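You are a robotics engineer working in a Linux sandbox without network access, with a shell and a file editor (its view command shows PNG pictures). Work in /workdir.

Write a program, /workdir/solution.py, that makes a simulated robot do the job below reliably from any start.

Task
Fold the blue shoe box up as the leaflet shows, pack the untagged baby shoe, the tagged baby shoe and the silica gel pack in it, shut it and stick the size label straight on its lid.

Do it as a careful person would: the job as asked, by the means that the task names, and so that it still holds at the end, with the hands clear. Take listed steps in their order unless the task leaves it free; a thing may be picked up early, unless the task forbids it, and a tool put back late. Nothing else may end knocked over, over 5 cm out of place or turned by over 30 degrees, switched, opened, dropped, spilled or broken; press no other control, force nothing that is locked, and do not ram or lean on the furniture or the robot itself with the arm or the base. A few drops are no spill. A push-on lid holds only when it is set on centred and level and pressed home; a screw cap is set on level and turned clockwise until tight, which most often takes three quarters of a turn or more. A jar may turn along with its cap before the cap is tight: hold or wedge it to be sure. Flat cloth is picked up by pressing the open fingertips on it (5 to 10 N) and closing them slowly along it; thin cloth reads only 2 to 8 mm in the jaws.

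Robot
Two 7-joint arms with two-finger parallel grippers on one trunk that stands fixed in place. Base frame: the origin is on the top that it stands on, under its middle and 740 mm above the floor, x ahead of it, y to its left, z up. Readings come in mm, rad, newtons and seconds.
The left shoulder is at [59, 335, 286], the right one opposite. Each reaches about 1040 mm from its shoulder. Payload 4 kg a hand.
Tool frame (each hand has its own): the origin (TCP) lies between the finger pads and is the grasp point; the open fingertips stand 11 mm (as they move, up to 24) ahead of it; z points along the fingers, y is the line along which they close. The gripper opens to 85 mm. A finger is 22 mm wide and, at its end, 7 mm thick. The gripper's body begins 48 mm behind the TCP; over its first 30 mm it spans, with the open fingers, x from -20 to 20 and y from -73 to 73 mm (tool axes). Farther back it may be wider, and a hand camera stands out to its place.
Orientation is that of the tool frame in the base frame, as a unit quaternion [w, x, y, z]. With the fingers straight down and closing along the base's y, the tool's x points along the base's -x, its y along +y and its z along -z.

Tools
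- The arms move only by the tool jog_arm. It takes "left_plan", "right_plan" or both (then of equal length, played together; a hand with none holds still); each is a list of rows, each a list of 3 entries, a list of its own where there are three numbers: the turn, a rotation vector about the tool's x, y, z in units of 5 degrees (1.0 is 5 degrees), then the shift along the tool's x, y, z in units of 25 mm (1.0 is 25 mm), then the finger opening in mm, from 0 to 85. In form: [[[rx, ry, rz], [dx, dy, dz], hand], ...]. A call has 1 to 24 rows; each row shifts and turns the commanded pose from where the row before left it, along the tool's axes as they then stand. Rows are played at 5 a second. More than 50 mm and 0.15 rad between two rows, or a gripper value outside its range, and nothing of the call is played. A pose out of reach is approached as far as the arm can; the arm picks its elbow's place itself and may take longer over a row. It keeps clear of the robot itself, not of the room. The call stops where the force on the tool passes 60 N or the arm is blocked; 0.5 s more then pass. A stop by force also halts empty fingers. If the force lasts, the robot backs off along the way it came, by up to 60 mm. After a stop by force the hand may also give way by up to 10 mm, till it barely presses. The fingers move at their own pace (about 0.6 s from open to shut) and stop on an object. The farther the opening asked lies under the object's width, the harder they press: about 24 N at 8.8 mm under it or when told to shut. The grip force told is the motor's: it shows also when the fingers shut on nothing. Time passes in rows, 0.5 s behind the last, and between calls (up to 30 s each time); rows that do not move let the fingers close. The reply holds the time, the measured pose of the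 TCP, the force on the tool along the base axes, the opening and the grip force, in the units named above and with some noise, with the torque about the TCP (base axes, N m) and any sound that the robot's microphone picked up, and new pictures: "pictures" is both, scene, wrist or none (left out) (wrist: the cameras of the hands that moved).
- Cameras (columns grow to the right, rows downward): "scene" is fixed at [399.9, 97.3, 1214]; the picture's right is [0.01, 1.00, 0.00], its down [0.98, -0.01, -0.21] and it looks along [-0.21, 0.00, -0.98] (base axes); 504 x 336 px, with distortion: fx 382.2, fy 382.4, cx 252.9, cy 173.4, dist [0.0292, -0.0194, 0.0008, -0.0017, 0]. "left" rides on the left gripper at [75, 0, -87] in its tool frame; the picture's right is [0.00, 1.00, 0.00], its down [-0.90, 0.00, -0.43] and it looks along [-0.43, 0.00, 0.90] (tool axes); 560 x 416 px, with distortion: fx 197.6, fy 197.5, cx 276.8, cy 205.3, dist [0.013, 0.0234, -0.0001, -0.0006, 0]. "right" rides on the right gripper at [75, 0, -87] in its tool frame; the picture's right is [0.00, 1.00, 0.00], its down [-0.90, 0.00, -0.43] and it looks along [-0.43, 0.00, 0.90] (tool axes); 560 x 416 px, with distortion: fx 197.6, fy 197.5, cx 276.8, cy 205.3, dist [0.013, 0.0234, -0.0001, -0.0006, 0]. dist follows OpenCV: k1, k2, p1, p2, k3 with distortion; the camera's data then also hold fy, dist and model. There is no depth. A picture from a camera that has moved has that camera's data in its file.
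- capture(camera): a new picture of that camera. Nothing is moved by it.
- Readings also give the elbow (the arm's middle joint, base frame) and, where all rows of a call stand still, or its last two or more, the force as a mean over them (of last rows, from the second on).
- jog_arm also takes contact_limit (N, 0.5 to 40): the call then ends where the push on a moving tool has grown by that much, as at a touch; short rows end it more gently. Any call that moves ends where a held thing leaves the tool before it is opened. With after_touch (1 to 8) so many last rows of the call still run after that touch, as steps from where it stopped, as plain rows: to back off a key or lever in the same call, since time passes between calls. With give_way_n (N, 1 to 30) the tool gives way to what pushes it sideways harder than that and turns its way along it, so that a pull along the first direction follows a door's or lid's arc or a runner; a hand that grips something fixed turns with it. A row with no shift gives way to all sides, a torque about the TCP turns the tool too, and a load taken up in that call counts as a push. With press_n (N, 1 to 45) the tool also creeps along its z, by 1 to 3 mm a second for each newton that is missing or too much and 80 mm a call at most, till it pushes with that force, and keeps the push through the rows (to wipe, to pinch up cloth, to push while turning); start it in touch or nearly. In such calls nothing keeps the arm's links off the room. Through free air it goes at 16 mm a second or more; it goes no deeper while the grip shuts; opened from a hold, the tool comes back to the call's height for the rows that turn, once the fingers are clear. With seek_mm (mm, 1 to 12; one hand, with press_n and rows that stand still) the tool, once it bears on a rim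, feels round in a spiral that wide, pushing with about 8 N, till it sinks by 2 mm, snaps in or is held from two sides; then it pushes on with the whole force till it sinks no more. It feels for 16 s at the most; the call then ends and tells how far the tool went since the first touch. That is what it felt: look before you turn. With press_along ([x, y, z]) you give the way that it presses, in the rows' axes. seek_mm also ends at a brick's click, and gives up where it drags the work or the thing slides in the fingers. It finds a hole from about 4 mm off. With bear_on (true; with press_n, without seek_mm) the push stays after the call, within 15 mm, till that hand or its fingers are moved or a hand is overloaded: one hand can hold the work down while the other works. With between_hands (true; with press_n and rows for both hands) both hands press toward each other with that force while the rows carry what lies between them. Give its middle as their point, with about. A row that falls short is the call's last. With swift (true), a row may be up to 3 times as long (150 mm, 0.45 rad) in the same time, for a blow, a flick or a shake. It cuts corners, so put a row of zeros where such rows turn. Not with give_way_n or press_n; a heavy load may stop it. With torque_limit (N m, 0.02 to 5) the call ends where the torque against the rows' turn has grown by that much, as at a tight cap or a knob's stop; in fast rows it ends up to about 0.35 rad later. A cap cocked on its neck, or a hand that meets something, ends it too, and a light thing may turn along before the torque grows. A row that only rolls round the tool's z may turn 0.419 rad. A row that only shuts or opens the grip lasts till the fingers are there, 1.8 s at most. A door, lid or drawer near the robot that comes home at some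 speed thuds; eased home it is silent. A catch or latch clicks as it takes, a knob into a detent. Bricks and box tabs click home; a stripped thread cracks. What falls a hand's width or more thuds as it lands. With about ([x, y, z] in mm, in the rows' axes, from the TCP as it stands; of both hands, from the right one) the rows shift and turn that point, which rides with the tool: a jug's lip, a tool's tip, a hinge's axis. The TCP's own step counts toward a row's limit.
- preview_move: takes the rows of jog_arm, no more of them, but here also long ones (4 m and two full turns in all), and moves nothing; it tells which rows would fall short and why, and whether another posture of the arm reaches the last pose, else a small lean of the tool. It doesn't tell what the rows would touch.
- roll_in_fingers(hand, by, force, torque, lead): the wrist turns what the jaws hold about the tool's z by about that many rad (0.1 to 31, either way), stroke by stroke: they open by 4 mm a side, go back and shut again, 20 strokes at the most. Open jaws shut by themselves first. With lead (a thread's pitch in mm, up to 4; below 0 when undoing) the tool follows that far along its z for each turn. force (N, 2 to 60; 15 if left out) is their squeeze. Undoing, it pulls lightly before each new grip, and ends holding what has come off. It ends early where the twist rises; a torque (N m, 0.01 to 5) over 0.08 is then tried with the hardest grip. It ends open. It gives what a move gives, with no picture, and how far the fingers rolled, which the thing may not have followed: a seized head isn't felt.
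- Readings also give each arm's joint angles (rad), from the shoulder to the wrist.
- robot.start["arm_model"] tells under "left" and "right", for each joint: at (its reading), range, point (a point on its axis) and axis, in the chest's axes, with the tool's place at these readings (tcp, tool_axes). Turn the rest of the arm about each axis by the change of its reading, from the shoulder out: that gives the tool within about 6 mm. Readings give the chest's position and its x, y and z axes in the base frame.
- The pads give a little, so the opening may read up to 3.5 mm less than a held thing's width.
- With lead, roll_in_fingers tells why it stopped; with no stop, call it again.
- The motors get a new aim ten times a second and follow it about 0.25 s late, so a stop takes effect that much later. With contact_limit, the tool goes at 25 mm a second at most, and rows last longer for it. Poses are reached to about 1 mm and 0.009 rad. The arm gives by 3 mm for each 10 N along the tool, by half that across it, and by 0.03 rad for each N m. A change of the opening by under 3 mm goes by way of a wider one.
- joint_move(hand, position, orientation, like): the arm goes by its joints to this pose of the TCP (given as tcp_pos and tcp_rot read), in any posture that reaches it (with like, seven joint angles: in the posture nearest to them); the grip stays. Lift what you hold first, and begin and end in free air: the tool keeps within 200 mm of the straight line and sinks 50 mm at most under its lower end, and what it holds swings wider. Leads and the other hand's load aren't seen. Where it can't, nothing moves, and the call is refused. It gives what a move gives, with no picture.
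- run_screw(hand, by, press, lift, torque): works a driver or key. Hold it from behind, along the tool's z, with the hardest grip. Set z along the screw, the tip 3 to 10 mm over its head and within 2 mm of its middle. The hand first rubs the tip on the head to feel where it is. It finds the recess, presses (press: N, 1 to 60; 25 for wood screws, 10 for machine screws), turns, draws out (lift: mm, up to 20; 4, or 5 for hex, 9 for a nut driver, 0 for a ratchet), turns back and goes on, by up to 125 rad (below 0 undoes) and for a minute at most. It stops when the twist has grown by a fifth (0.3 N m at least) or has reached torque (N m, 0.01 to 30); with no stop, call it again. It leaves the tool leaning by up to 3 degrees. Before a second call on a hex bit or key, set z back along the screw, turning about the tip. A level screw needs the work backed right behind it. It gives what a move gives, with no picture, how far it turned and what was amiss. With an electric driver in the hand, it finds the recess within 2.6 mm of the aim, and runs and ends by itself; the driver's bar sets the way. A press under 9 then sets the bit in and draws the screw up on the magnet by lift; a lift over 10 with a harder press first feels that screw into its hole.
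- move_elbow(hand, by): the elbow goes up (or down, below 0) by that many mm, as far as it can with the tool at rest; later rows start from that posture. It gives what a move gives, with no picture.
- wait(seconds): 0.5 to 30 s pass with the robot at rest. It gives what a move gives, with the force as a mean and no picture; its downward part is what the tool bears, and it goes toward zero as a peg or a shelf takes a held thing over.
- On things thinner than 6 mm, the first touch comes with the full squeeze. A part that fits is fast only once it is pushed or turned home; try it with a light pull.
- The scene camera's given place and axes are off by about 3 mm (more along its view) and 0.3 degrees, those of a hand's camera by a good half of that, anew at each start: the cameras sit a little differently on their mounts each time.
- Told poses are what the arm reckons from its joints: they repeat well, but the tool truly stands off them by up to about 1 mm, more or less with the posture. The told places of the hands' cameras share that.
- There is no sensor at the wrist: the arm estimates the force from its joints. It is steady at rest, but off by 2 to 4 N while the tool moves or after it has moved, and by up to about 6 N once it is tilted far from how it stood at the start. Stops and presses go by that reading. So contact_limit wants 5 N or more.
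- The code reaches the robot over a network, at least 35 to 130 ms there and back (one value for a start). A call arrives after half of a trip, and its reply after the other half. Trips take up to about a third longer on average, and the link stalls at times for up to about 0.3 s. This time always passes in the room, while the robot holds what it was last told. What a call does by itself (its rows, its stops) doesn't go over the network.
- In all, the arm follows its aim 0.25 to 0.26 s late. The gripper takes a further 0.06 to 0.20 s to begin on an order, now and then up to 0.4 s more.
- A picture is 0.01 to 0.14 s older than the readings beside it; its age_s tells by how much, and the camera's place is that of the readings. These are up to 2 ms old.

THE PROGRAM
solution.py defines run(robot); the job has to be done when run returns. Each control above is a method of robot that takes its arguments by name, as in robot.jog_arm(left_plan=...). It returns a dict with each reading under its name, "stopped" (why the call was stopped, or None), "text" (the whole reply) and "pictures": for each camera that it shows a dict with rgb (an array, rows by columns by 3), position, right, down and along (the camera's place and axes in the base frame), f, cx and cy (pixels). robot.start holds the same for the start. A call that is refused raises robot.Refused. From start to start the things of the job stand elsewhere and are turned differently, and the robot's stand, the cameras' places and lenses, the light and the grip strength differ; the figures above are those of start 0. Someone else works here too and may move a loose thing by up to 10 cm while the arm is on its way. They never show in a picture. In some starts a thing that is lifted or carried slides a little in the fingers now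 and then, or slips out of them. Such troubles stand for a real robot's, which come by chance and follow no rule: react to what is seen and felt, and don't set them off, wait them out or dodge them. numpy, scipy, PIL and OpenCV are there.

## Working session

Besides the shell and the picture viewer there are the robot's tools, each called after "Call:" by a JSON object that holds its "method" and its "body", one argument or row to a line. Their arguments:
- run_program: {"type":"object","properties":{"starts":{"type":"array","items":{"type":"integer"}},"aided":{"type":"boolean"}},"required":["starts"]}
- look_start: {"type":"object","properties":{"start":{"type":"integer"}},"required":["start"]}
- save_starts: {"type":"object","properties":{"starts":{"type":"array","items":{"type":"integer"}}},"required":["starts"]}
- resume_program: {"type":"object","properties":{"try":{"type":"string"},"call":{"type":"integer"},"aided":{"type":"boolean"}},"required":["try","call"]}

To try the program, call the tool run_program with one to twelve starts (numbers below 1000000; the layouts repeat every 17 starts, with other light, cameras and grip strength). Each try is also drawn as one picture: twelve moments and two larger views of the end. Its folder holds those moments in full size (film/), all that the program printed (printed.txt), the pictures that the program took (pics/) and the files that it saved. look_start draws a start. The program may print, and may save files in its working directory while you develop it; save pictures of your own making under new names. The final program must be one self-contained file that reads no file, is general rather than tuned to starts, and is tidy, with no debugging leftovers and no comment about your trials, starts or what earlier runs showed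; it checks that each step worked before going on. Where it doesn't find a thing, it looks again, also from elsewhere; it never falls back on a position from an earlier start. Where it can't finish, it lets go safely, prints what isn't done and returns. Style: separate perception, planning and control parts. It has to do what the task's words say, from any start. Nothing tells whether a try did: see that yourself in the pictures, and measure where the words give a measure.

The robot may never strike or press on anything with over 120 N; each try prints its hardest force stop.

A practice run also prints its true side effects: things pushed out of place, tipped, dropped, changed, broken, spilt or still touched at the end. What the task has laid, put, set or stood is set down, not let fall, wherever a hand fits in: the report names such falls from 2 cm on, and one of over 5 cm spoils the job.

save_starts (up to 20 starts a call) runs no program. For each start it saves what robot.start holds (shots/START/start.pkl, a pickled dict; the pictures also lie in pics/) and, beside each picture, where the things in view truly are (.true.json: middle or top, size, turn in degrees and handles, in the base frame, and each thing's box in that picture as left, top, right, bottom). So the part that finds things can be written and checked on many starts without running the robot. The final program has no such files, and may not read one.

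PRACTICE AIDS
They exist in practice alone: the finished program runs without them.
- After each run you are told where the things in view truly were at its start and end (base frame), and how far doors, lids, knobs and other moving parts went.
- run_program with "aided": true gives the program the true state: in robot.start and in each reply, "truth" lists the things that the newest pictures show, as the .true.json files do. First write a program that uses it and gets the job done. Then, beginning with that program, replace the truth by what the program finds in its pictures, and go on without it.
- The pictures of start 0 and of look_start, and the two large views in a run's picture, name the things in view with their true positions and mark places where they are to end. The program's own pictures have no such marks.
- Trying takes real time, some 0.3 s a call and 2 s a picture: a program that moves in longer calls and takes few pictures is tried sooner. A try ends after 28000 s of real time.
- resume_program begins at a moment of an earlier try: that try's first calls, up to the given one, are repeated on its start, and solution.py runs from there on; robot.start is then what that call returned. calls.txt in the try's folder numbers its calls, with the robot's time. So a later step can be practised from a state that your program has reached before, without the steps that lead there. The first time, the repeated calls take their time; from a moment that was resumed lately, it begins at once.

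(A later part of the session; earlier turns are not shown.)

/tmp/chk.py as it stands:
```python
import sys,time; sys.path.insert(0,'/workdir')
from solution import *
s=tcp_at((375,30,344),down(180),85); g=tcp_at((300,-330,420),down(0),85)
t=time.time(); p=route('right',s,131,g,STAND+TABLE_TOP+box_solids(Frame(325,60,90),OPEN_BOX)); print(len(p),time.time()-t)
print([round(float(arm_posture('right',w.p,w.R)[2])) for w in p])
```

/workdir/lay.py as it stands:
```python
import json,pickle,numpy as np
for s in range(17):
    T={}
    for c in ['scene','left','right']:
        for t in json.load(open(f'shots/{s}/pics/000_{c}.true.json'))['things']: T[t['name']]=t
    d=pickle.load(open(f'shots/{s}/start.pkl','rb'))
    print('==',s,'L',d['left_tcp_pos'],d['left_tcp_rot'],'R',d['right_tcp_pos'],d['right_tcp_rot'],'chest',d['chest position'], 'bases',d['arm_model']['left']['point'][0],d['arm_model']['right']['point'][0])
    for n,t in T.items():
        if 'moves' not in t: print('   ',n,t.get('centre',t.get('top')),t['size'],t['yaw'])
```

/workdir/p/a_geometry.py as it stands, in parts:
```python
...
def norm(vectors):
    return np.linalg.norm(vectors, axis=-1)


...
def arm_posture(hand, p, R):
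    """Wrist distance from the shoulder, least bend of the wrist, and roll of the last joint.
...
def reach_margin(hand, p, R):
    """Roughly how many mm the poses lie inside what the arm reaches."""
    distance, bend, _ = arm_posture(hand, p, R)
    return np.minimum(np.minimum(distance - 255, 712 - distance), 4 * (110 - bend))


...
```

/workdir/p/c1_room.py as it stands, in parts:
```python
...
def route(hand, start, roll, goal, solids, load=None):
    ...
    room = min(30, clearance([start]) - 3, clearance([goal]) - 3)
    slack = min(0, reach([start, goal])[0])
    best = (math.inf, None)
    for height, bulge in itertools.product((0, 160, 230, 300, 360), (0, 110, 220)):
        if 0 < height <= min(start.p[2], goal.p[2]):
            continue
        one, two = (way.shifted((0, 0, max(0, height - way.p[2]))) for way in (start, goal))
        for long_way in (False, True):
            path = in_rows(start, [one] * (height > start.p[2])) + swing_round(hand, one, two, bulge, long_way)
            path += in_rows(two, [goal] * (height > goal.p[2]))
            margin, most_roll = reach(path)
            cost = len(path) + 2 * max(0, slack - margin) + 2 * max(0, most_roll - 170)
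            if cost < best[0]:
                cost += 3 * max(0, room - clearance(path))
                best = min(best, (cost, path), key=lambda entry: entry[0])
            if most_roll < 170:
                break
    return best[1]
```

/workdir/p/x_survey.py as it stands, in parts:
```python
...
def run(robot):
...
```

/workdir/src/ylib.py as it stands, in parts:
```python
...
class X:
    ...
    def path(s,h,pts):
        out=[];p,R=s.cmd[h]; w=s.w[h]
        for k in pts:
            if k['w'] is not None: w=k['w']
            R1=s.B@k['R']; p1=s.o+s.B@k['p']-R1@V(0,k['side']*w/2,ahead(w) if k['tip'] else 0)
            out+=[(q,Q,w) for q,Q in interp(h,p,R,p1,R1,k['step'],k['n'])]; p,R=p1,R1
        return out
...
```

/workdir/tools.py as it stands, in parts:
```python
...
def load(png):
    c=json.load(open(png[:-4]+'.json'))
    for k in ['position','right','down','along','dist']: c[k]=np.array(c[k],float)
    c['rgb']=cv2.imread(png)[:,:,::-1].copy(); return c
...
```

```bash
cd /workdir && cat src/z4.py src/z5.py src/m.py; cat tools.py; python lay.py
```

```text
def raise_side(x,A,k):
    e=Edge(x,(186.5*k,20),90-90*k,79,-90); P=e.P
    x.go({A:e.above()},quiet=1)
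    e.stage1(A,top=58)
    e=Edge(x,(186.5*k,-5),90-90*k,79,-90); P=e.P
    def Q(t,w=0,**kw):
        l=x.inlean*(t-20)/68; r=56-3*(t-20)/68
        return e.C(-78.5+81.8*cos(t+1)-r*sin(l),1.5+81.8*sin(t+1)+r*cos(l),w,-l,**kw)
    x.go({A:[P(80,6,20,step=20),P(67,7,20),P(45,30,20,step=12),P(22,52,15,step=15),P(3,62,5),Q(20,20,n=2),Q(20,n=3)]},pic='scene')
    x.go({A:[Q(t) for t in (28,36,45,54,63,72,80,86,89,89,89)]},pic='scene')
    x.go({A:[Q(89,40,n=2),e.C(-60,135,60),e.C(-30,130,60),e.C(0,120,60),e.C(10,175,60),e.C(70,170,0,15)]},pic='scene'); x.frame()
def latch(x,A,k):
    e=Edge(x,(0,-5),90-90*k,0,-90); C=lambda z,w,**kw:e.C(min(104.5,109.8-w/2),z,w,**kw); c=x.clicks
    x.go({A:[C(36,13.5,n=3),C(16,13.5,step=8),C(16,13.5,n=2)]},pic='scene',soft=True)
    x.go({A:[C(36,13.5,n=2)]},soft=True,quiet=1)
    for w in (9.0,8.2,9.7,8.6,10.3,7.6):
        if x.clicks>c: break
        x.go({A:[C(36,13.5,n=2),C(36,w,n=3)]},soft=True)
        x.go({A:[C(11,w,step=8),C(11,w,n=2)]},pic='scene',soft=True)
        x.go({A:[C(36,w,n=2)]},soft=True,quiet=1)
    if x.clicks==c: raise RuntimeError('no click')
    x.go({A:[C(36,14,n=2),C(36,10.5,n=2),C(11,10.5,step=8),C(11,10.5,n=2)]},pic='scene',soft=True)
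    x.go({A:[C(36,10.5,n=3)]},pic='scene',soft=True)
def gel(x):
    wp=x.wp; x.cap('scene'); b=x.T['blue shoe box']; BX=(b['centre'],b['yaw'])
    h='left'; t=x.T['silica gel pack']; x.frame(*BX); x.go({h:[wp((-260,-40,200),down(-90),60)]},quiet=1)
    x.frame(t['centre'],t['yaw']); R=down(180)
    x.go({h:[wp((0,0,150),R,50),wp((0,0,9),R,50,step=20),wp((0,0,9),R,24,n=4)]}); x.go({h:[wp((0,0,150),R)]})
    x.frame(*BX); R=down(0)
    x.go({h:[wp((-200,-20,150),down(-90)),wp((72,-2,130),R),wp((72,-2,13),R,step=12)]},pic='scene')
    x.go({h:[wp((72,-2,13),R,38,n=3),wp((72,-2,140),R,step=15),wp((250,-100,250),down(-90),85)]},pic='both'); t=x.T['silica gel pack']; x.p('gel',x.B.T@(V(*t['centre'])-x.o),t['yaw'],t['tilt'])
def wingp(s,k,t,e,w=None,d=0,du=0,dz=0,lam=22,**kw):
    Rl=lean(-90,t); Rw=Rl@rz(-k*e); R=Rw@lean(90-90*k,22)@down(90-90*k)
    p=s.H+Rl@V(97*k,0,0)+Rw@V(54*k,0,72)-R[:,2]*(ahead(0)+d)+V(k*du,0,dz)
    return s.x.wp(p,Rw@lean(90-90*k,lam)@down(90-90*k),w,tip=False,**kw)
Lid.wing=wingp
def shut(x,var=0):
    wp=x.wp; x.cap('scene'); b=x.T['blue shoe box']; x.frame(b['centre'],b['yaw']); L=Lid(x,85); t0=L.t0; A='right'; B='left'
    RH=lean(-90,20)@down(-90); H=lambda z,w,**k:wp((104.5,-25-(z-45)*.36,z),RH,w,**k)
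    x.go({A:[wp((-260,-60,330),down(180),50),L.flap(-1,t0,0,50,90)],B:[wp((60,-60,150),down(-90),30),H(110,30),H(45,30,step=20),H(45,0,n=3)]},quiet=1)
    x.go({A:[L.flap(-1,t0,0,50,step=20),L.flap(-1,t0,0,0,n=3)]},quiet=1)
    x.go({A:[L.flap(-1,t0,f) for f in list(range(8,105,8))+[108]*6]},quiet=1)
    x.go({A:[L.flap(-1,t0,f) for f in (96,84,72,60)]+[L.flap(-1,t0,58,30,n=3),L.flap(-1,t0,58,30,80)]},pic='scene')
    x.go({B:[H(45,30,n=3),H(120,30)]},quiet=1); x.frame()
    both=lambda f:{A:f(-1),B:f(1)}
    x.go(both(lambda k:[wp((230*k,0,260),lean(90-90*k,22)@down(90-90*k),40),L.wing(k,t0,0,40,70)]),quiet=1)
    x.go(both(lambda k:[L.wing(k,t0,0,40,step=20),L.wing(k,t0,0,0,n=4)]))
    x.go(both(lambda k:[L.wing(k,t0,e) for e in list(range(7,98,7))+[97]]))
    T=40
    x.go(both(lambda k:[L.wing(k,t,np.interp(t,[30,42],[96,92])) for t in (3,10,17,24,30,35,T)]),pic='scene')
    off=lambda k:[L.wing(k,T,92,20,n=3),L.wing(k,T,92,20,45),L.wing(k,T,92,20,55,70,30,5)]
    x.go({B:off(1)})
    V_=lambda *a,**k:L.vee(*a,u=20,a=47,**k); f0=57
    x.go({B:[wp((170,-40,290),lean(-90,10)@down(-20),85),V_(T+1,f0,0,85,d=70),V_(T+1,f0,0,85,d=1,step=15)]},quiet=1)
    x.go({A:off(-1)+[wp((-230,-90,220),lean(-90,20)@down(-90),85)]},quiet=1)
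    x.go({B:[V_(T+2,f,0) for f in (62,68,75,82,90)]},pic='scene')
    x.go({B:[V_(T+4,f,0) for f in (98,106,113,120,120)]},pic='scene')
    x.go({B:[V_(t,120,0) for t in (48,52,55)]},pic='scene')
    x.go({B:[V_(t,120,0) for t in (58,61)]},pic='both')
    x.go({B:[V_(62,120,0,60,28,n=2),V_(64,120,0,75,24,n=2),V_(66,120,0,85,20,n=2)]},pic='scene',soft=True)
    x.go({B:[V_(t,112,0,85,16) for t in (70,75,80)]},pic='scene',soft=True)
    x.go({B:[V_(t,112,0,85,16) for t in (84,88,90,92,92)]},pic='both',soft=True)
    x.go({B:[V_(90,112,0,85,16,d=60)]},pic='both')
    x.frame(); R=down(-90)
    x.go({B:[wp((0,-45,120),R,85),wp((0,-45,84),R,85),wp((0,-45,72),R,85,step=4)]},pic='scene',soft=True)
    x.wait(3)
    x.go({B:[wp((0,-45,120),R,85,step=10),wp((100,-100,200),R,85)]},pic='both')
    x.wait(8); x.cap('scene')
def run(robot):
    x=X(robot)
    try:
        x.restore(*STATE); shut(x)
    except RuntimeError as e: x.p('ABORT',e)
import json,cv2,numpy as np,glob,pickle
def load(png):
    c=json.load(open(png[:-4]+'.json'))
    for k in ['position','right','down','along','dist']: c[k]=np.array(c[k],float)
    c['rgb']=cv2.imread(png)[:,:,::-1].copy(); return c
def project(c,P):
    d=np.asarray(P,float)-c['position']
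    z=d@c['along']; x=d@c['right']/z; y=d@c['down']/z
    k1,k2,p1,p2,k3=c['dist']; r2=x*x+y*y; f=1+k1*r2+k2*r2*r2+k3*r2**3
    xd=x*f+2*p1*x*y+p2*(r2+2*x*x); yd=y*f+p1*(r2+2*y*y)+2*p2*x*y
    u=c['f']*xd+c['cx']; v=c['fy']*yd+c['cy']
    bad=(z<=1)|(r2>5)
    return np.stack([np.where(bad,-1e4,u),np.where(bad,-1e4,v)],-1)
def rectify(c,o,ex,ey,xr,yr,s=2):
    xs=np.arange(xr[0],xr[1],1/s); ys=np.arange(yr[1],yr[0],-1/s)
    X,Y=np.meshgrid(xs,ys)
    P=np.array(o,float)+X[...,None]*np.array(ex)+Y[...,None]*np.array(ey)
    uv=project(c,P).astype(np.float32)
    return cv2.remap(c['rgb'],uv[...,0],uv[...,1],cv2.INTER_CUBIC)
def grid(im,xr,yr,s,step=20):
    im=im.copy(); ov=im.copy()
    for x in range(int(np.ceil(xr[0]/step))*step,int(xr[1]),step):
        px=int((x-xr[0])*s); cv2.line(ov,(px,0),(px,im.shape[0]),(255,0,0),1); cv2.putText(im,str(x),(px-10,10),0,0.35,(255,255,0),1)
    for y in range(int(np.ceil(yr[0]/step))*step,int(yr[1]),step):
        py=int((yr[1]-y)*s); cv2.line(ov,(0,py),(im.shape[1],py),(255,0,0),1); cv2.putText(im,str(y),(0,py+4),0,0.35,(255,255,0),1)
    return cv2.addWeighted(im,0.75,ov,0.25,0)
def save(n,im): cv2.imwrite('v/'+n+'.png',im[:,:,::-1])
def sheet(files,out='v/a.png',cols=3,scale=1.0,rot=False):
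    ims=[]
    for f in files:
        im=cv2.imread(f)
        if rot and 'scene' not in f: im=cv2.rotate(im,cv2.ROTATE_180)
        im=cv2.resize(im,(int(560*scale),int(416*scale)),interpolation=cv2.INTER_AREA if scale<1 else cv2.INTER_CUBIC)
        cv2.putText(im,f.split('/')[-1][:-4],(5,15),0,0.5,(0,0,255),2); ims.append(im)
    while len(ims)%cols: ims.append(ims[0]*0)
    cv2.imwrite(out,np.vstack([np.hstack(ims[i:i+cols]) for i in range(0,len(ims),cols)]))
== 0 L [439.7, 546.6, 338.4] [0.0, 0.0, 1.0, 0.0] R [375.0, 30.4, 344.2] [0.0, 0.0, 1.0, -0.001] chest [0.1, -0.1, 285.8] bases [60.0, 330.0, -128.3] [60.0, -330.0, -128.3]
    blue shoe box [227.0, 219.0, 2.0] [216.0, 133.0, 3.0] 84.0
    untagged baby shoe [237.0, -278.0, 31.0] [54.0, 135.0, 62.0] -35.0
    blue shoe box inside [223.0, 219.0, 3.0] [172.0, 106.0] 84.0
    tagged baby shoe [230.0, -121.0, 31.0] [54.0, 135.0, 62.0] 86.0
    silica gel pack [94.0, -75.0, 13.0] [40.0, 30.0, 25.0] 128.0
    size label [261.0, 594.0, 75.0] [102.0, 92.0, 0.0] 76.0
    label feeder [225.0, 603.0, 38.0] [120.0, 118.0, 75.0] 76.0
== 1 L [543.2, 8.4, 305.4] [0.0, 0.0, 1.0, 0.0] R [455.2, -431.9, 344.3] [0.001, -0.001, 1.0, -0.001] chest [0.2, -0.1, 285.8] bases [60.0, 330.0, -128.3] [60.0, -330.0, -128.3]
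    blue shoe box [480.0, -92.0, 2.0] [216.0, 133.0, 3.0] 144.0
    untagged baby shoe [803.0, -417.0, 31.0] [54.0, 135.0, 62.0] -26.0
    blue shoe box inside [478.0, -95.0, 3.0] [172.0, 106.0] 144.0
    tagged baby shoe [653.0, -372.0, 31.0] [54.0, 135.0, 62.0] 136.0
    silica gel pack [444.0, -440.0, 13.0] [40.0, 30.0, 25.0] -110.0
    size label [184.0, -48.0, 75.0] [102.0, 92.0, 0.0] 110.0
== 2 L [372.6, -53.6, 338.6] [0.0, 0.0, 1.0, -0.001] R [169.2, -662.7, 319.0] [0.001, 0.0, 1.0, -0.001] chest [0.0, 0.0, 285.9] bases [60.0, 330.0, -128.3] [60.0, -330.0, -128.3]
    blue shoe box [267.0, -253.0, 2.0] [216.0, 133.0, 3.0] 76.0
    untagged baby shoe [228.0, -683.0, 31.0] [54.0, 135.0, 62.0] -142.0
    blue shoe box inside [263.0, -252.0, 3.0] [172.0, 106.0] 76.0
    tagged baby shoe [235.0, -560.0, 31.0] [54.0, 135.0, 62.0] 87.0
    silica gel pack [16.0, -487.0, 13.0] [40.0, 30.0, 25.0] -23.0
    size label [212.0, 137.0, 75.0] [102.0, 92.0, 0.0] 127.0
    label feeder [182.0, 115.0, 38.0] [120.0, 118.0, 75.0] 127.0
== 3 L [372.0, -53.5, 278.9] [0.0, 0.001, 1.0, 0.0] R [167.7, -662.7, 337.7] [0.0, 0.0, 1.0, 0.0] chest [0.2, -0.1, 286.0] bases [60.0, 330.0, -128.3] [60.0, -330.0, -128.3]
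    blue shoe box [314.0, -191.0, 2.0] [216.0, 133.0, 3.0] 107.0
    untagged baby shoe [249.0, -605.0, 31.0] [54.0, 135.0, 62.0] 30.0
    blue shoe box inside [310.0, -193.0, 3.0] [172.0, 106.0] 107.0
    tagged baby shoe [0.0, -446.0, 31.0] [54.0, 135.0, 62.0] -98.0
    silica gel pack [86.0, -591.0, 13.0] [40.0, 30.0, 25.0] -9.0
    size label [185.0, 157.0, 75.0] [102.0, 92.0, 0.0] 53.0
== 4 L [573.5, 85.7, 264.5] [0.0, 0.0, 1.0, 0.0] R [432.1, -329.7, 282.9] [0.0, 0.001, 1.0, 0.0] chest [0.1, 0.1, 285.9] bases [60.0, 330.0, -128.3] [60.0, -330.0, -128.3]
    blue shoe box [291.0, 38.0, 2.0] [216.0, 133.0, 3.0] 112.0
    untagged baby shoe [218.0, -415.0, 31.0] [54.0, 135.0, 62.0] -36.0
    blue shoe box inside [287.0, 37.0, 3.0] [172.0, 106.0] 112.0
    tagged baby shoe [217.0, -276.0, 31.0] [54.0, 135.0, 62.0] 77.0
    silica gel pack [75.0, -224.0, 13.0] [40.0, 30.0, 25.0] 137.0
    size label [256.0, 393.0, 75.0] [102.0, 92.0, 0.0] 90.0
== 5 L [477.5, 506.7, 339.3] [0.001, 0.0, 1.0, -0.002] R [374.9, 35.5, 332.8] [0.001, 0.0, 1.0, 0.0] chest [0.1, 0.1, 285.8] bases [60.0, 330.0, -128.3] [60.0, -330.0, -128.3]
    blue shoe box [313.0, 265.0, 2.0] [216.0, 133.0, 3.0] 101.0
    untagged baby shoe [97.0, -198.0, 31.0] [54.0, 135.0, 62.0] 58.0
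    blue shoe box inside [309.0, 264.0, 3.0] [172.0, 106.0] 101.0
    tagged baby shoe [204.0, -29.0, 31.0] [54.0, 135.0, 62.0] 141.0
    silica gel pack [101.0, -33.0, 13.0] [40.0, 30.0, 25.0] -21.0
    size label [108.0, 531.0, 75.0] [102.0, 92.0, 0.0] 83.0
== 6 L [460.0, 562.3, 275.6] [0.0, 0.0, 1.0, 0.0] R [372.9, 52.7, 271.3] [0.0, 0.0, 1.0, 0.0] chest [-0.1, 0.1, 285.9] bases [60.0, 330.0, -128.3] [60.0, -330.0, -128.3]
    blue shoe box [338.0, 244.0, 2.0] [216.0, 133.0, 3.0] 74.0
    untagged baby shoe [55.0, -139.0, 31.0] [54.0, 135.0, 62.0] 65.0
    blue shoe box inside [334.0, 245.0, 3.0] [172.0, 106.0] 74.0
    tagged baby shoe [313.0, -176.0, 31.0] [54.0, 135.0, 62.0] -44.0
    silica gel pack [102.0, 23.0, 13.0] [40.0, 30.0, 25.0] 57.0
    size label [286.0, 624.0, 75.0] [102.0, 92.0, 0.0] 101.0
    label feeder [249.0, 616.0, 38.0] [120.0, 118.0, 75.0] 101.0
== 7 L [475.4, 263.8, 340.5] [0.002, -0.001, 1.0, 0.002] R [427.0, -169.6, 260.4] [0.0, 0.0, 1.0, 0.0] chest [-0.2, 0.0, 285.8] bases [60.0, 330.0, -128.3] [60.0, -330.0, -128.3]
    blue shoe box [313.0, 76.0, 2.0] [216.0, 133.0, 3.0] 87.0
    untagged baby shoe [32.0, -156.0, 31.0] [54.0, 135.0, 62.0] 10.0
    blue shoe box inside [309.0, 76.0, 3.0] [172.0, 106.0] 87.0
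    tagged baby shoe [222.0, -278.0, 31.0] [54.0, 135.0, 62.0] 92.0
    silica gel pack [152.0, -185.0, 13.0] [40.0, 30.0, 25.0] 16.0
    size label [341.0, 421.0, 75.0] [102.0, 92.0, 0.0] 102.0
== 8 L [475.0, 360.8, 263.8] [0.001, 0.001, 1.0, 0.0] R [449.7, -96.2, 240.9] [0.0, 0.001, 1.0, 0.0] chest [0.3, -0.0, 285.8] bases [60.0, 330.0, -128.3] [60.0, -330.0, -128.3]
    blue shoe box [247.0, 144.0, 2.0] [216.0, 133.0, 3.0] 99.0
    untagged baby shoe [296.0, -234.0, 31.0] [54.0, 135.0, 62.0] -168.0
    blue shoe box inside [243.0, 144.0, 3.0] [172.0, 106.0] 99.0
    tagged baby shoe [36.0, -191.0, 31.0] [54.0, 135.0, 62.0] 136.0
    silica gel pack [160.0, -324.0, 13.0] [40.0, 30.0, 25.0] -162.0
    size label [335.0, 554.0, 75.0] [102.0, 92.0, 0.0] 126.0
    label feeder [305.0, 532.0, 38.0] [120.0, 118.0, 75.0] 126.0
== 9 L [536.5, -86.0, 277.5] [0.0, 0.0, 1.0, 0.0] R [66.3, -680.2, 318.7] [0.0, 0.0, 1.0, 0.0] chest [-0.1, -0.0, 285.8] bases [60.0, 330.0, -128.3] [60.0, -330.0, -128.3]
    blue shoe box [326.0, -256.0, 2.0] [216.0, 133.0, 3.0] 93.0
    untagged baby shoe [289.0, -712.0, 31.0] [54.0, 135.0, 62.0] -173.0
    blue shoe box inside [322.0, -256.0, 3.0] [172.0, 106.0] 93.0
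    tagged baby shoe [157.0, -555.0, 31.0] [54.0, 135.0, 62.0] -108.0
    silica gel pack [9.0, -506.0, 13.0] [40.0, 30.0, 25.0] 41.0
    size label [186.0, 102.0, 75.0] [102.0, 92.0, 0.0] 57.0
== 10 L [376.0, -7.7, 259.3] [0.0, 0.001, 1.0, 0.0] R [444.6, -629.8, 297.9] [0.0, 0.0, 1.0, 0.0] chest [0.0, -0.1, 285.8] bases [60.0, 330.0, -128.3] [60.0, -330.0, -128.3]
    blue shoe box [258.0, -279.0, 2.0] [216.0, 133.0, 3.0] 71.0
    untagged baby shoe [18.0, -518.0, 31.0] [54.0, 135.0, 62.0] 124.0
    blue shoe box inside [254.0, -277.0, 3.0] [172.0, 106.0] 71.0
    tagged baby shoe [225.0, -663.0, 31.0] [54.0, 135.0, 62.0] 25.0
    silica gel pack [392.0, -486.0, 13.0] [40.0, 30.0, 25.0] 136.0
    size label [167.0, 49.0, 75.0] [102.0, 92.0, 0.0] 102.0
    label feeder [131.0, 41.0, 38.0] [120.0, 118.0, 75.0] 102.0
== 11 L [576.7, -49.4, 274.0] [0.0, 0.0, 1.0, 0.0] R [374.2, -518.6, 336.8] [0.0, -0.001, 1.0, 0.0] chest [0.0, -0.1, 285.9] bases [60.0, 330.0, -128.3] [60.0, -330.0, -128.3]
    blue shoe box [263.0, -201.0, 2.0] [216.0, 133.0, 3.0] 63.0
    untagged baby shoe [236.0, -665.0, 31.0] [54.0, 135.0, 62.0] -163.0
    blue shoe box inside [260.0, -199.0, 3.0] [172.0, 106.0] 63.0
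    tagged baby shoe [0.0, -484.0, 31.0] [54.0, 135.0, 62.0] 23.0
    silica gel pack [215.0, -531.0, 13.0] [40.0, 30.0, 25.0] 6.0
    size label [215.0, 152.0, 75.0] [102.0, 92.0, 0.0] 64.0
== 12 L [414.9, 197.6, 323.3] [0.001, 0.001, 1.0, 0.0] R [431.3, -159.7, 307.9] [0.0, 0.0, 1.0, 0.0] chest [-0.0, -0.1, 285.8] bases [60.0, 330.0, -128.3] [60.0, -330.0, -128.3]
    blue shoe box [308.0, 91.0, 2.0] [216.0, 133.0, 3.0] 86.0
    untagged baby shoe [233.0, -392.0, 31.0] [54.0, 135.0, 62.0] -143.0
    blue shoe box inside [304.0, 91.0, 3.0] [172.0, 106.0] 86.0
    tagged baby shoe [299.0, -250.0, 31.0] [54.0, 135.0, 62.0] 113.0
    silica gel pack [119.0, -111.0, 13.0] [40.0, 30.0, 25.0] 140.0
    size label [301.0, 424.0, 75.0] [102.0, 92.0, 0.0] 99.0
== 13 L [375.1, -31.2, 334.4] [0.0, 0.001, 1.0, 0.0] R [61.7, -676.5, 310.6] [0.0, 0.0, 1.0, 0.0] chest [-0.1, -0.0, 285.7] bases [60.0, 330.0, -128.3] [60.0, -330.0, -128.3]
    blue shoe box [293.0, -202.0, 2.0] [216.0, 133.0, 3.0] 106.0
    untagged baby shoe [151.0, -710.0, 31.0] [54.0, 135.0, 62.0] -5.0
    blue shoe box inside [289.0, -203.0, 3.0] [172.0, 106.0] 106.0
    tagged baby shoe [346.0, -654.0, 31.0] [54.0, 135.0, 62.0] -1.0
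    silica gel pack [161.0, -519.0, 13.0] [40.0, 30.0, 25.0] 80.0
    size label [193.0, 122.0, 75.0] [102.0, 92.0, 0.0] 87.0
    label feeder [156.0, 125.0, 38.0] [120.0, 118.0, 75.0] 87.0
== 14 L [446.0, 595.3, 279.7] [0.0, 0.0, 1.0, 0.001] R [375.8, 2.7, 306.7] [0.0, 0.0, 1.0, 0.0] chest [-0.1, 0.1, 285.7] bases [60.0, 330.0, -128.3] [60.0, -330.0, -128.3]
    blue shoe box [238.0, 221.0, 2.0] [216.0, 133.0, 3.0] -119.0
    untagged baby shoe [86.0, 656.0, 31.0] [54.0, 135.0, 62.0] 72.0
    blue shoe box inside [242.0, 219.0, 3.0] [172.0, 106.0] -119.0
    tagged baby shoe [166.0, 528.0, 31.0] [54.0, 135.0, 62.0] -116.0
    silica gel pack [33.0, 569.0, 13.0] [40.0, 30.0, 25.0] -177.0
    size label [206.0, -90.0, 75.0] [102.0, 92.0, 0.0] -126.0
    leaflet [638.0, 436.0, 133.0] [420.0, 193.0, 265.0] -77.0
    label feeder [236.0, -112.0, 38.0] [120.0, 118.0, 75.0] -126.0
== 15 L [536.8, -83.0, 314.4] [0.001, 0.0, 1.0, -0.001] R [492.3, -593.4, 241.3] [0.0, 0.001, 1.0, -0.001] chest [-0.1, 0.0, 285.7] bases [60.0, 330.0, -128.3] [60.0, -330.0, -128.3]
    blue shoe box [338.0, -176.0, 2.0] [216.0, 133.0, 3.0] 88.0
    untagged baby shoe [293.0, -594.0, 31.0] [54.0, 135.0, 62.0] 19.0
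    blue shoe box inside [334.0, -176.0, 3.0] [172.0, 106.0] 88.0
    tagged baby shoe [67.0, -599.0, 31.0] [54.0, 135.0, 62.0] 65.0
    silica gel pack [204.0, -498.0, 13.0] [40.0, 30.0, 25.0] -139.0
    size label [139.0, 118.0, 75.0] [102.0, 92.0, 0.0] 81.0
== 16 L [434.6, 151.7, 309.1] [0.002, 0.0, 1.0, -0.002] R [501.9, -208.3, 273.2] [0.0, 0.0, 1.0, 0.0] chest [-0.1, 0.1, 285.6] bases [60.0, 330.0, -128.3] [60.0, -330.0, -128.3]
    blue shoe box [276.0, 90.0, 2.0] [216.0, 133.0, 3.0] 88.0
    untagged baby shoe [356.0, -306.0, 31.0] [54.0, 135.0, 62.0] -113.0
    blue shoe box inside [272.0, 90.0, 3.0] [172.0, 106.0] 88.0
    tagged baby shoe [11.0, -168.0, 31.0] [54.0, 135.0, 62.0] 103.0
    silica gel pack [157.0, -242.0, 13.0] [40.0, 30.0, 25.0] 171.0
    size label [327.0, 458.0, 75.0] [102.0, 92.0, 0.0] 124.0
```

View /workdir/start0/pics/000_scene.png

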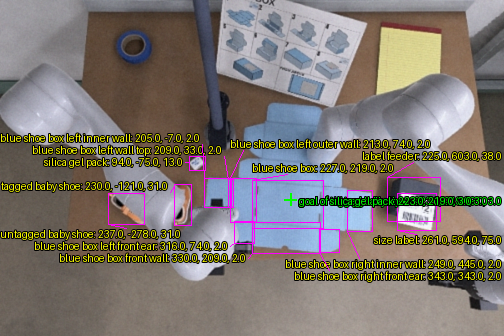

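```bash
cd /workdir && sed -i 's/\[one\] \* (height > start.p\[2\])/[one] * int(height > start.p[2])/; s/\[goal\] \* (height > goal.p\[2\])/[goal] * int(height > goal.p[2])/' p/c1_room.py && cat p/a_geometry.py p/c1_room.py p/d_arms.py p/x_survey.py > solution.py && python /tmp/chk.py; ls runs | tail -5; ls shots; ls shots/0 shots/0/pics; cat top.py
```

```text
24 0.030190467834472656
[125, 120, 114, 109, 103, 98, 92, 87, 81, 76, 70, 65, 59, 54, 48, 43, 37, 32, 26, 21, 15, 10, 4, -1]
054_start3
054_start5
054_start6
054_start8
054_start9
0
1
10
11
12
13
14
15
16
2
3
33
4
5
50
6
67
7
8
9
shots/0:
pics
start.pkl

shots/0/pics:
000_left.json
000_left.png
000_left.true.json
000_right.json
000_right.png
000_right.true.json
000_scene.json
000_scene.png
000_scene.true.json
import json,sys,numpy as np,cv2
from tools import *
def things(s):
    T={}
    for c in ['scene','left','right']:
        for t in json.load(open(f'shots/{s}/pics/000_{c}.true.json'))['things']: T[t['name']]=t
    return T
BL=np.array([(105,-141),(168,-139),(168,-69),(108,-67),(264,-61),(264,61),(108,67),(168,69),(168,139),(100,142),(164,200),(164,243),(97,271),(93,341)],float)
BL=np.vstack([BL,BL[::-1]*[-1,1]])
def top(s,sc=0.28):
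    xr=(-850,850); yr=(-850,350)   # horizontal: y, vertical: -x
    im=None
    for cn in ['left','right','scene']:
        c=load(f'shots/{s}/pics/000_{cn}.png')
        r=rectify(c,(0,0,0),(0,1,0),(-1,0,0),xr,yr,sc)
        if cn!='scene': continue
        im=r
    im=im.copy()
    P=lambda p:(int((p[1]-xr[0])*sc),int((yr[1]+p[0])*sc))
    for n,t in things(s).items():
        if 'moves' in t or 'inside' in n: continue
        c=np.array(t.get('centre',t.get('top'))[:2]); a=np.radians(t['yaw']); R=np.array([[np.cos(a),-np.sin(a)],[np.sin(a),np.cos(a)]])
        q=BL if n=='blue shoe box' else np.array([(1,1),(1,-1),(-1,-1),(-1,1)])*np.array(t['size'][:2])/2
        cv2.polylines(im,[np.array([P(c+R@k) for k in q])],True,(255,0,0),1)
    for p in [(60,330),(60,-330),(0,0)]: cv2.circle(im,P(p),int(48*sc),(0,255,0),1)
    cv2.putText(im,str(s),(5,20),0,0.7,(255,255,0),2)
    return im
if __name__=='__main__':
    for k,ss in enumerate([range(0,9),range(9,18)]):
        ims=[top(s%17) for s in ss]
        save('top%d'%k,np.vstack([np.hstack(ims[i:i+3]) for i in range(0,9,3)]))
```

```bash
cd /workdir && cat > mock.py <<'EOF'
import pickle,json,numpy as np,copy
from scipy.spatial.transform import Rotation as Rot
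def things(s):
    T={}
    for c in ['scene','left','right']:
        for t in json.load(open(f'/workdir/shots/{s}/pics/000_{c}.true.json'))['things']: T[t['name']]=t
    return T
class Mock:
    class Refused(Exception): pass
    def __init__(s,n):
        s.start=pickle.load(open(f'/workdir/shots/{n}/start.pkl','rb')); s.start['truth']=list(things(n).values())
        s.r={k:copy.deepcopy(v) for k,v in s.start.items() if k!='pictures'}; s.r['stopped']=None; s.r['text']=''; s.trace={'left':[],'right':[]}; s.calls=0
    def pose(s,h):
        w,x,y,z=s.r[h+'_tcp_rot']; return np.array(s.r[h+'_tcp_pos'],float),Rot.from_quat([x,y,z,w]).as_matrix()
    def jog_arm(s,left_plan=None,right_plan=None,**kw):
        from solution import arm_posture
        s.calls+=1
        if left_plan and right_plan: assert len(left_plan)==len(right_plan)
        for h,pl in (('left',left_plan),('right',right_plan)):
            if not pl: continue
            assert 1<=len(pl)<=24; json.dumps(pl)
            p,R=s.pose(h)
            for t,d,w in pl:
                assert np.linalg.norm(d)*25<=50 and np.radians(np.linalg.norm(t)*5)<=0.15 and 0<=w<=85,(t,d,w)
                p=p+R@np.array(d)*25; R=R@Rot.from_rotvec(np.array(t)*5,degrees=True).as_matrix(); s.trace[h].append((p,R,w))
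            x,y,z,q=Rot.from_matrix(R).as_quat(); s.r[h+'_tcp_pos']=p.tolist(); s.r[h+'_tcp_rot']=[q,x,y,z]; s.r[h+'_width']=w
            s.r[h+'_joint angles']=[0]*6+[np.radians(arm_posture(h,p,R)[2])*(-1 if h=='left' else 1)]
        s.r['time_s']+=0.5+0.2*len(left_plan or right_plan)
        return copy.deepcopy(s.r)
    def wait(s,seconds): s.r['time_s']+=seconds; return copy.deepcopy(s.r)
    def capture(s,camera): return {'pictures':{camera:s.start['pictures'][camera]},'truth':s.start['truth']}
EOF
cat > /tmp/chk.py <<'EOF'
import sys,os; sys.path.insert(0,'/workdir'); os.chdir('/tmp')
from mock import *; import solution as S
for n in range(17):
    m=Mock(n); S.run(m)
    print(n,round(m.r['time_s']),[round(min(S.reach_margin(h,p,R) for p,R,w in m.trace[h])) for h in S.HANDS],[round(max(abs(S.arm_posture(h,p,R)[2]) for p,R,w in m.trace[h])) for h in S.HANDS])
EOF
python /tmp/chk.py
```

```text
0 24 [59, 15] [145, 125]
1 23 [52, 43] [140, 159]
2 23 [59, 59] [124, 104]
3 22 [59, 43] [124, 104]
4 34 [52, 27] [148, 172]
5 24 [58, 58] [151, 125]
6 26 [59, 21] [144, 124]
7 27 [0, 59] [163, 149]
8 21 [59, 26] [169, 142]
9 24 [20, 39] [133, 87]
10 26 [59, 15] [127, 137]
11 21 [14, 58] [137, 143]
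12 22 [59, 12] [152, 148]
13 23 [59, 32] [125, 87]
14 23 [39, 59] [140, 128]
15 23 [6, 37] [133, 143]
16 37 [59, 43] [148, 157]
```

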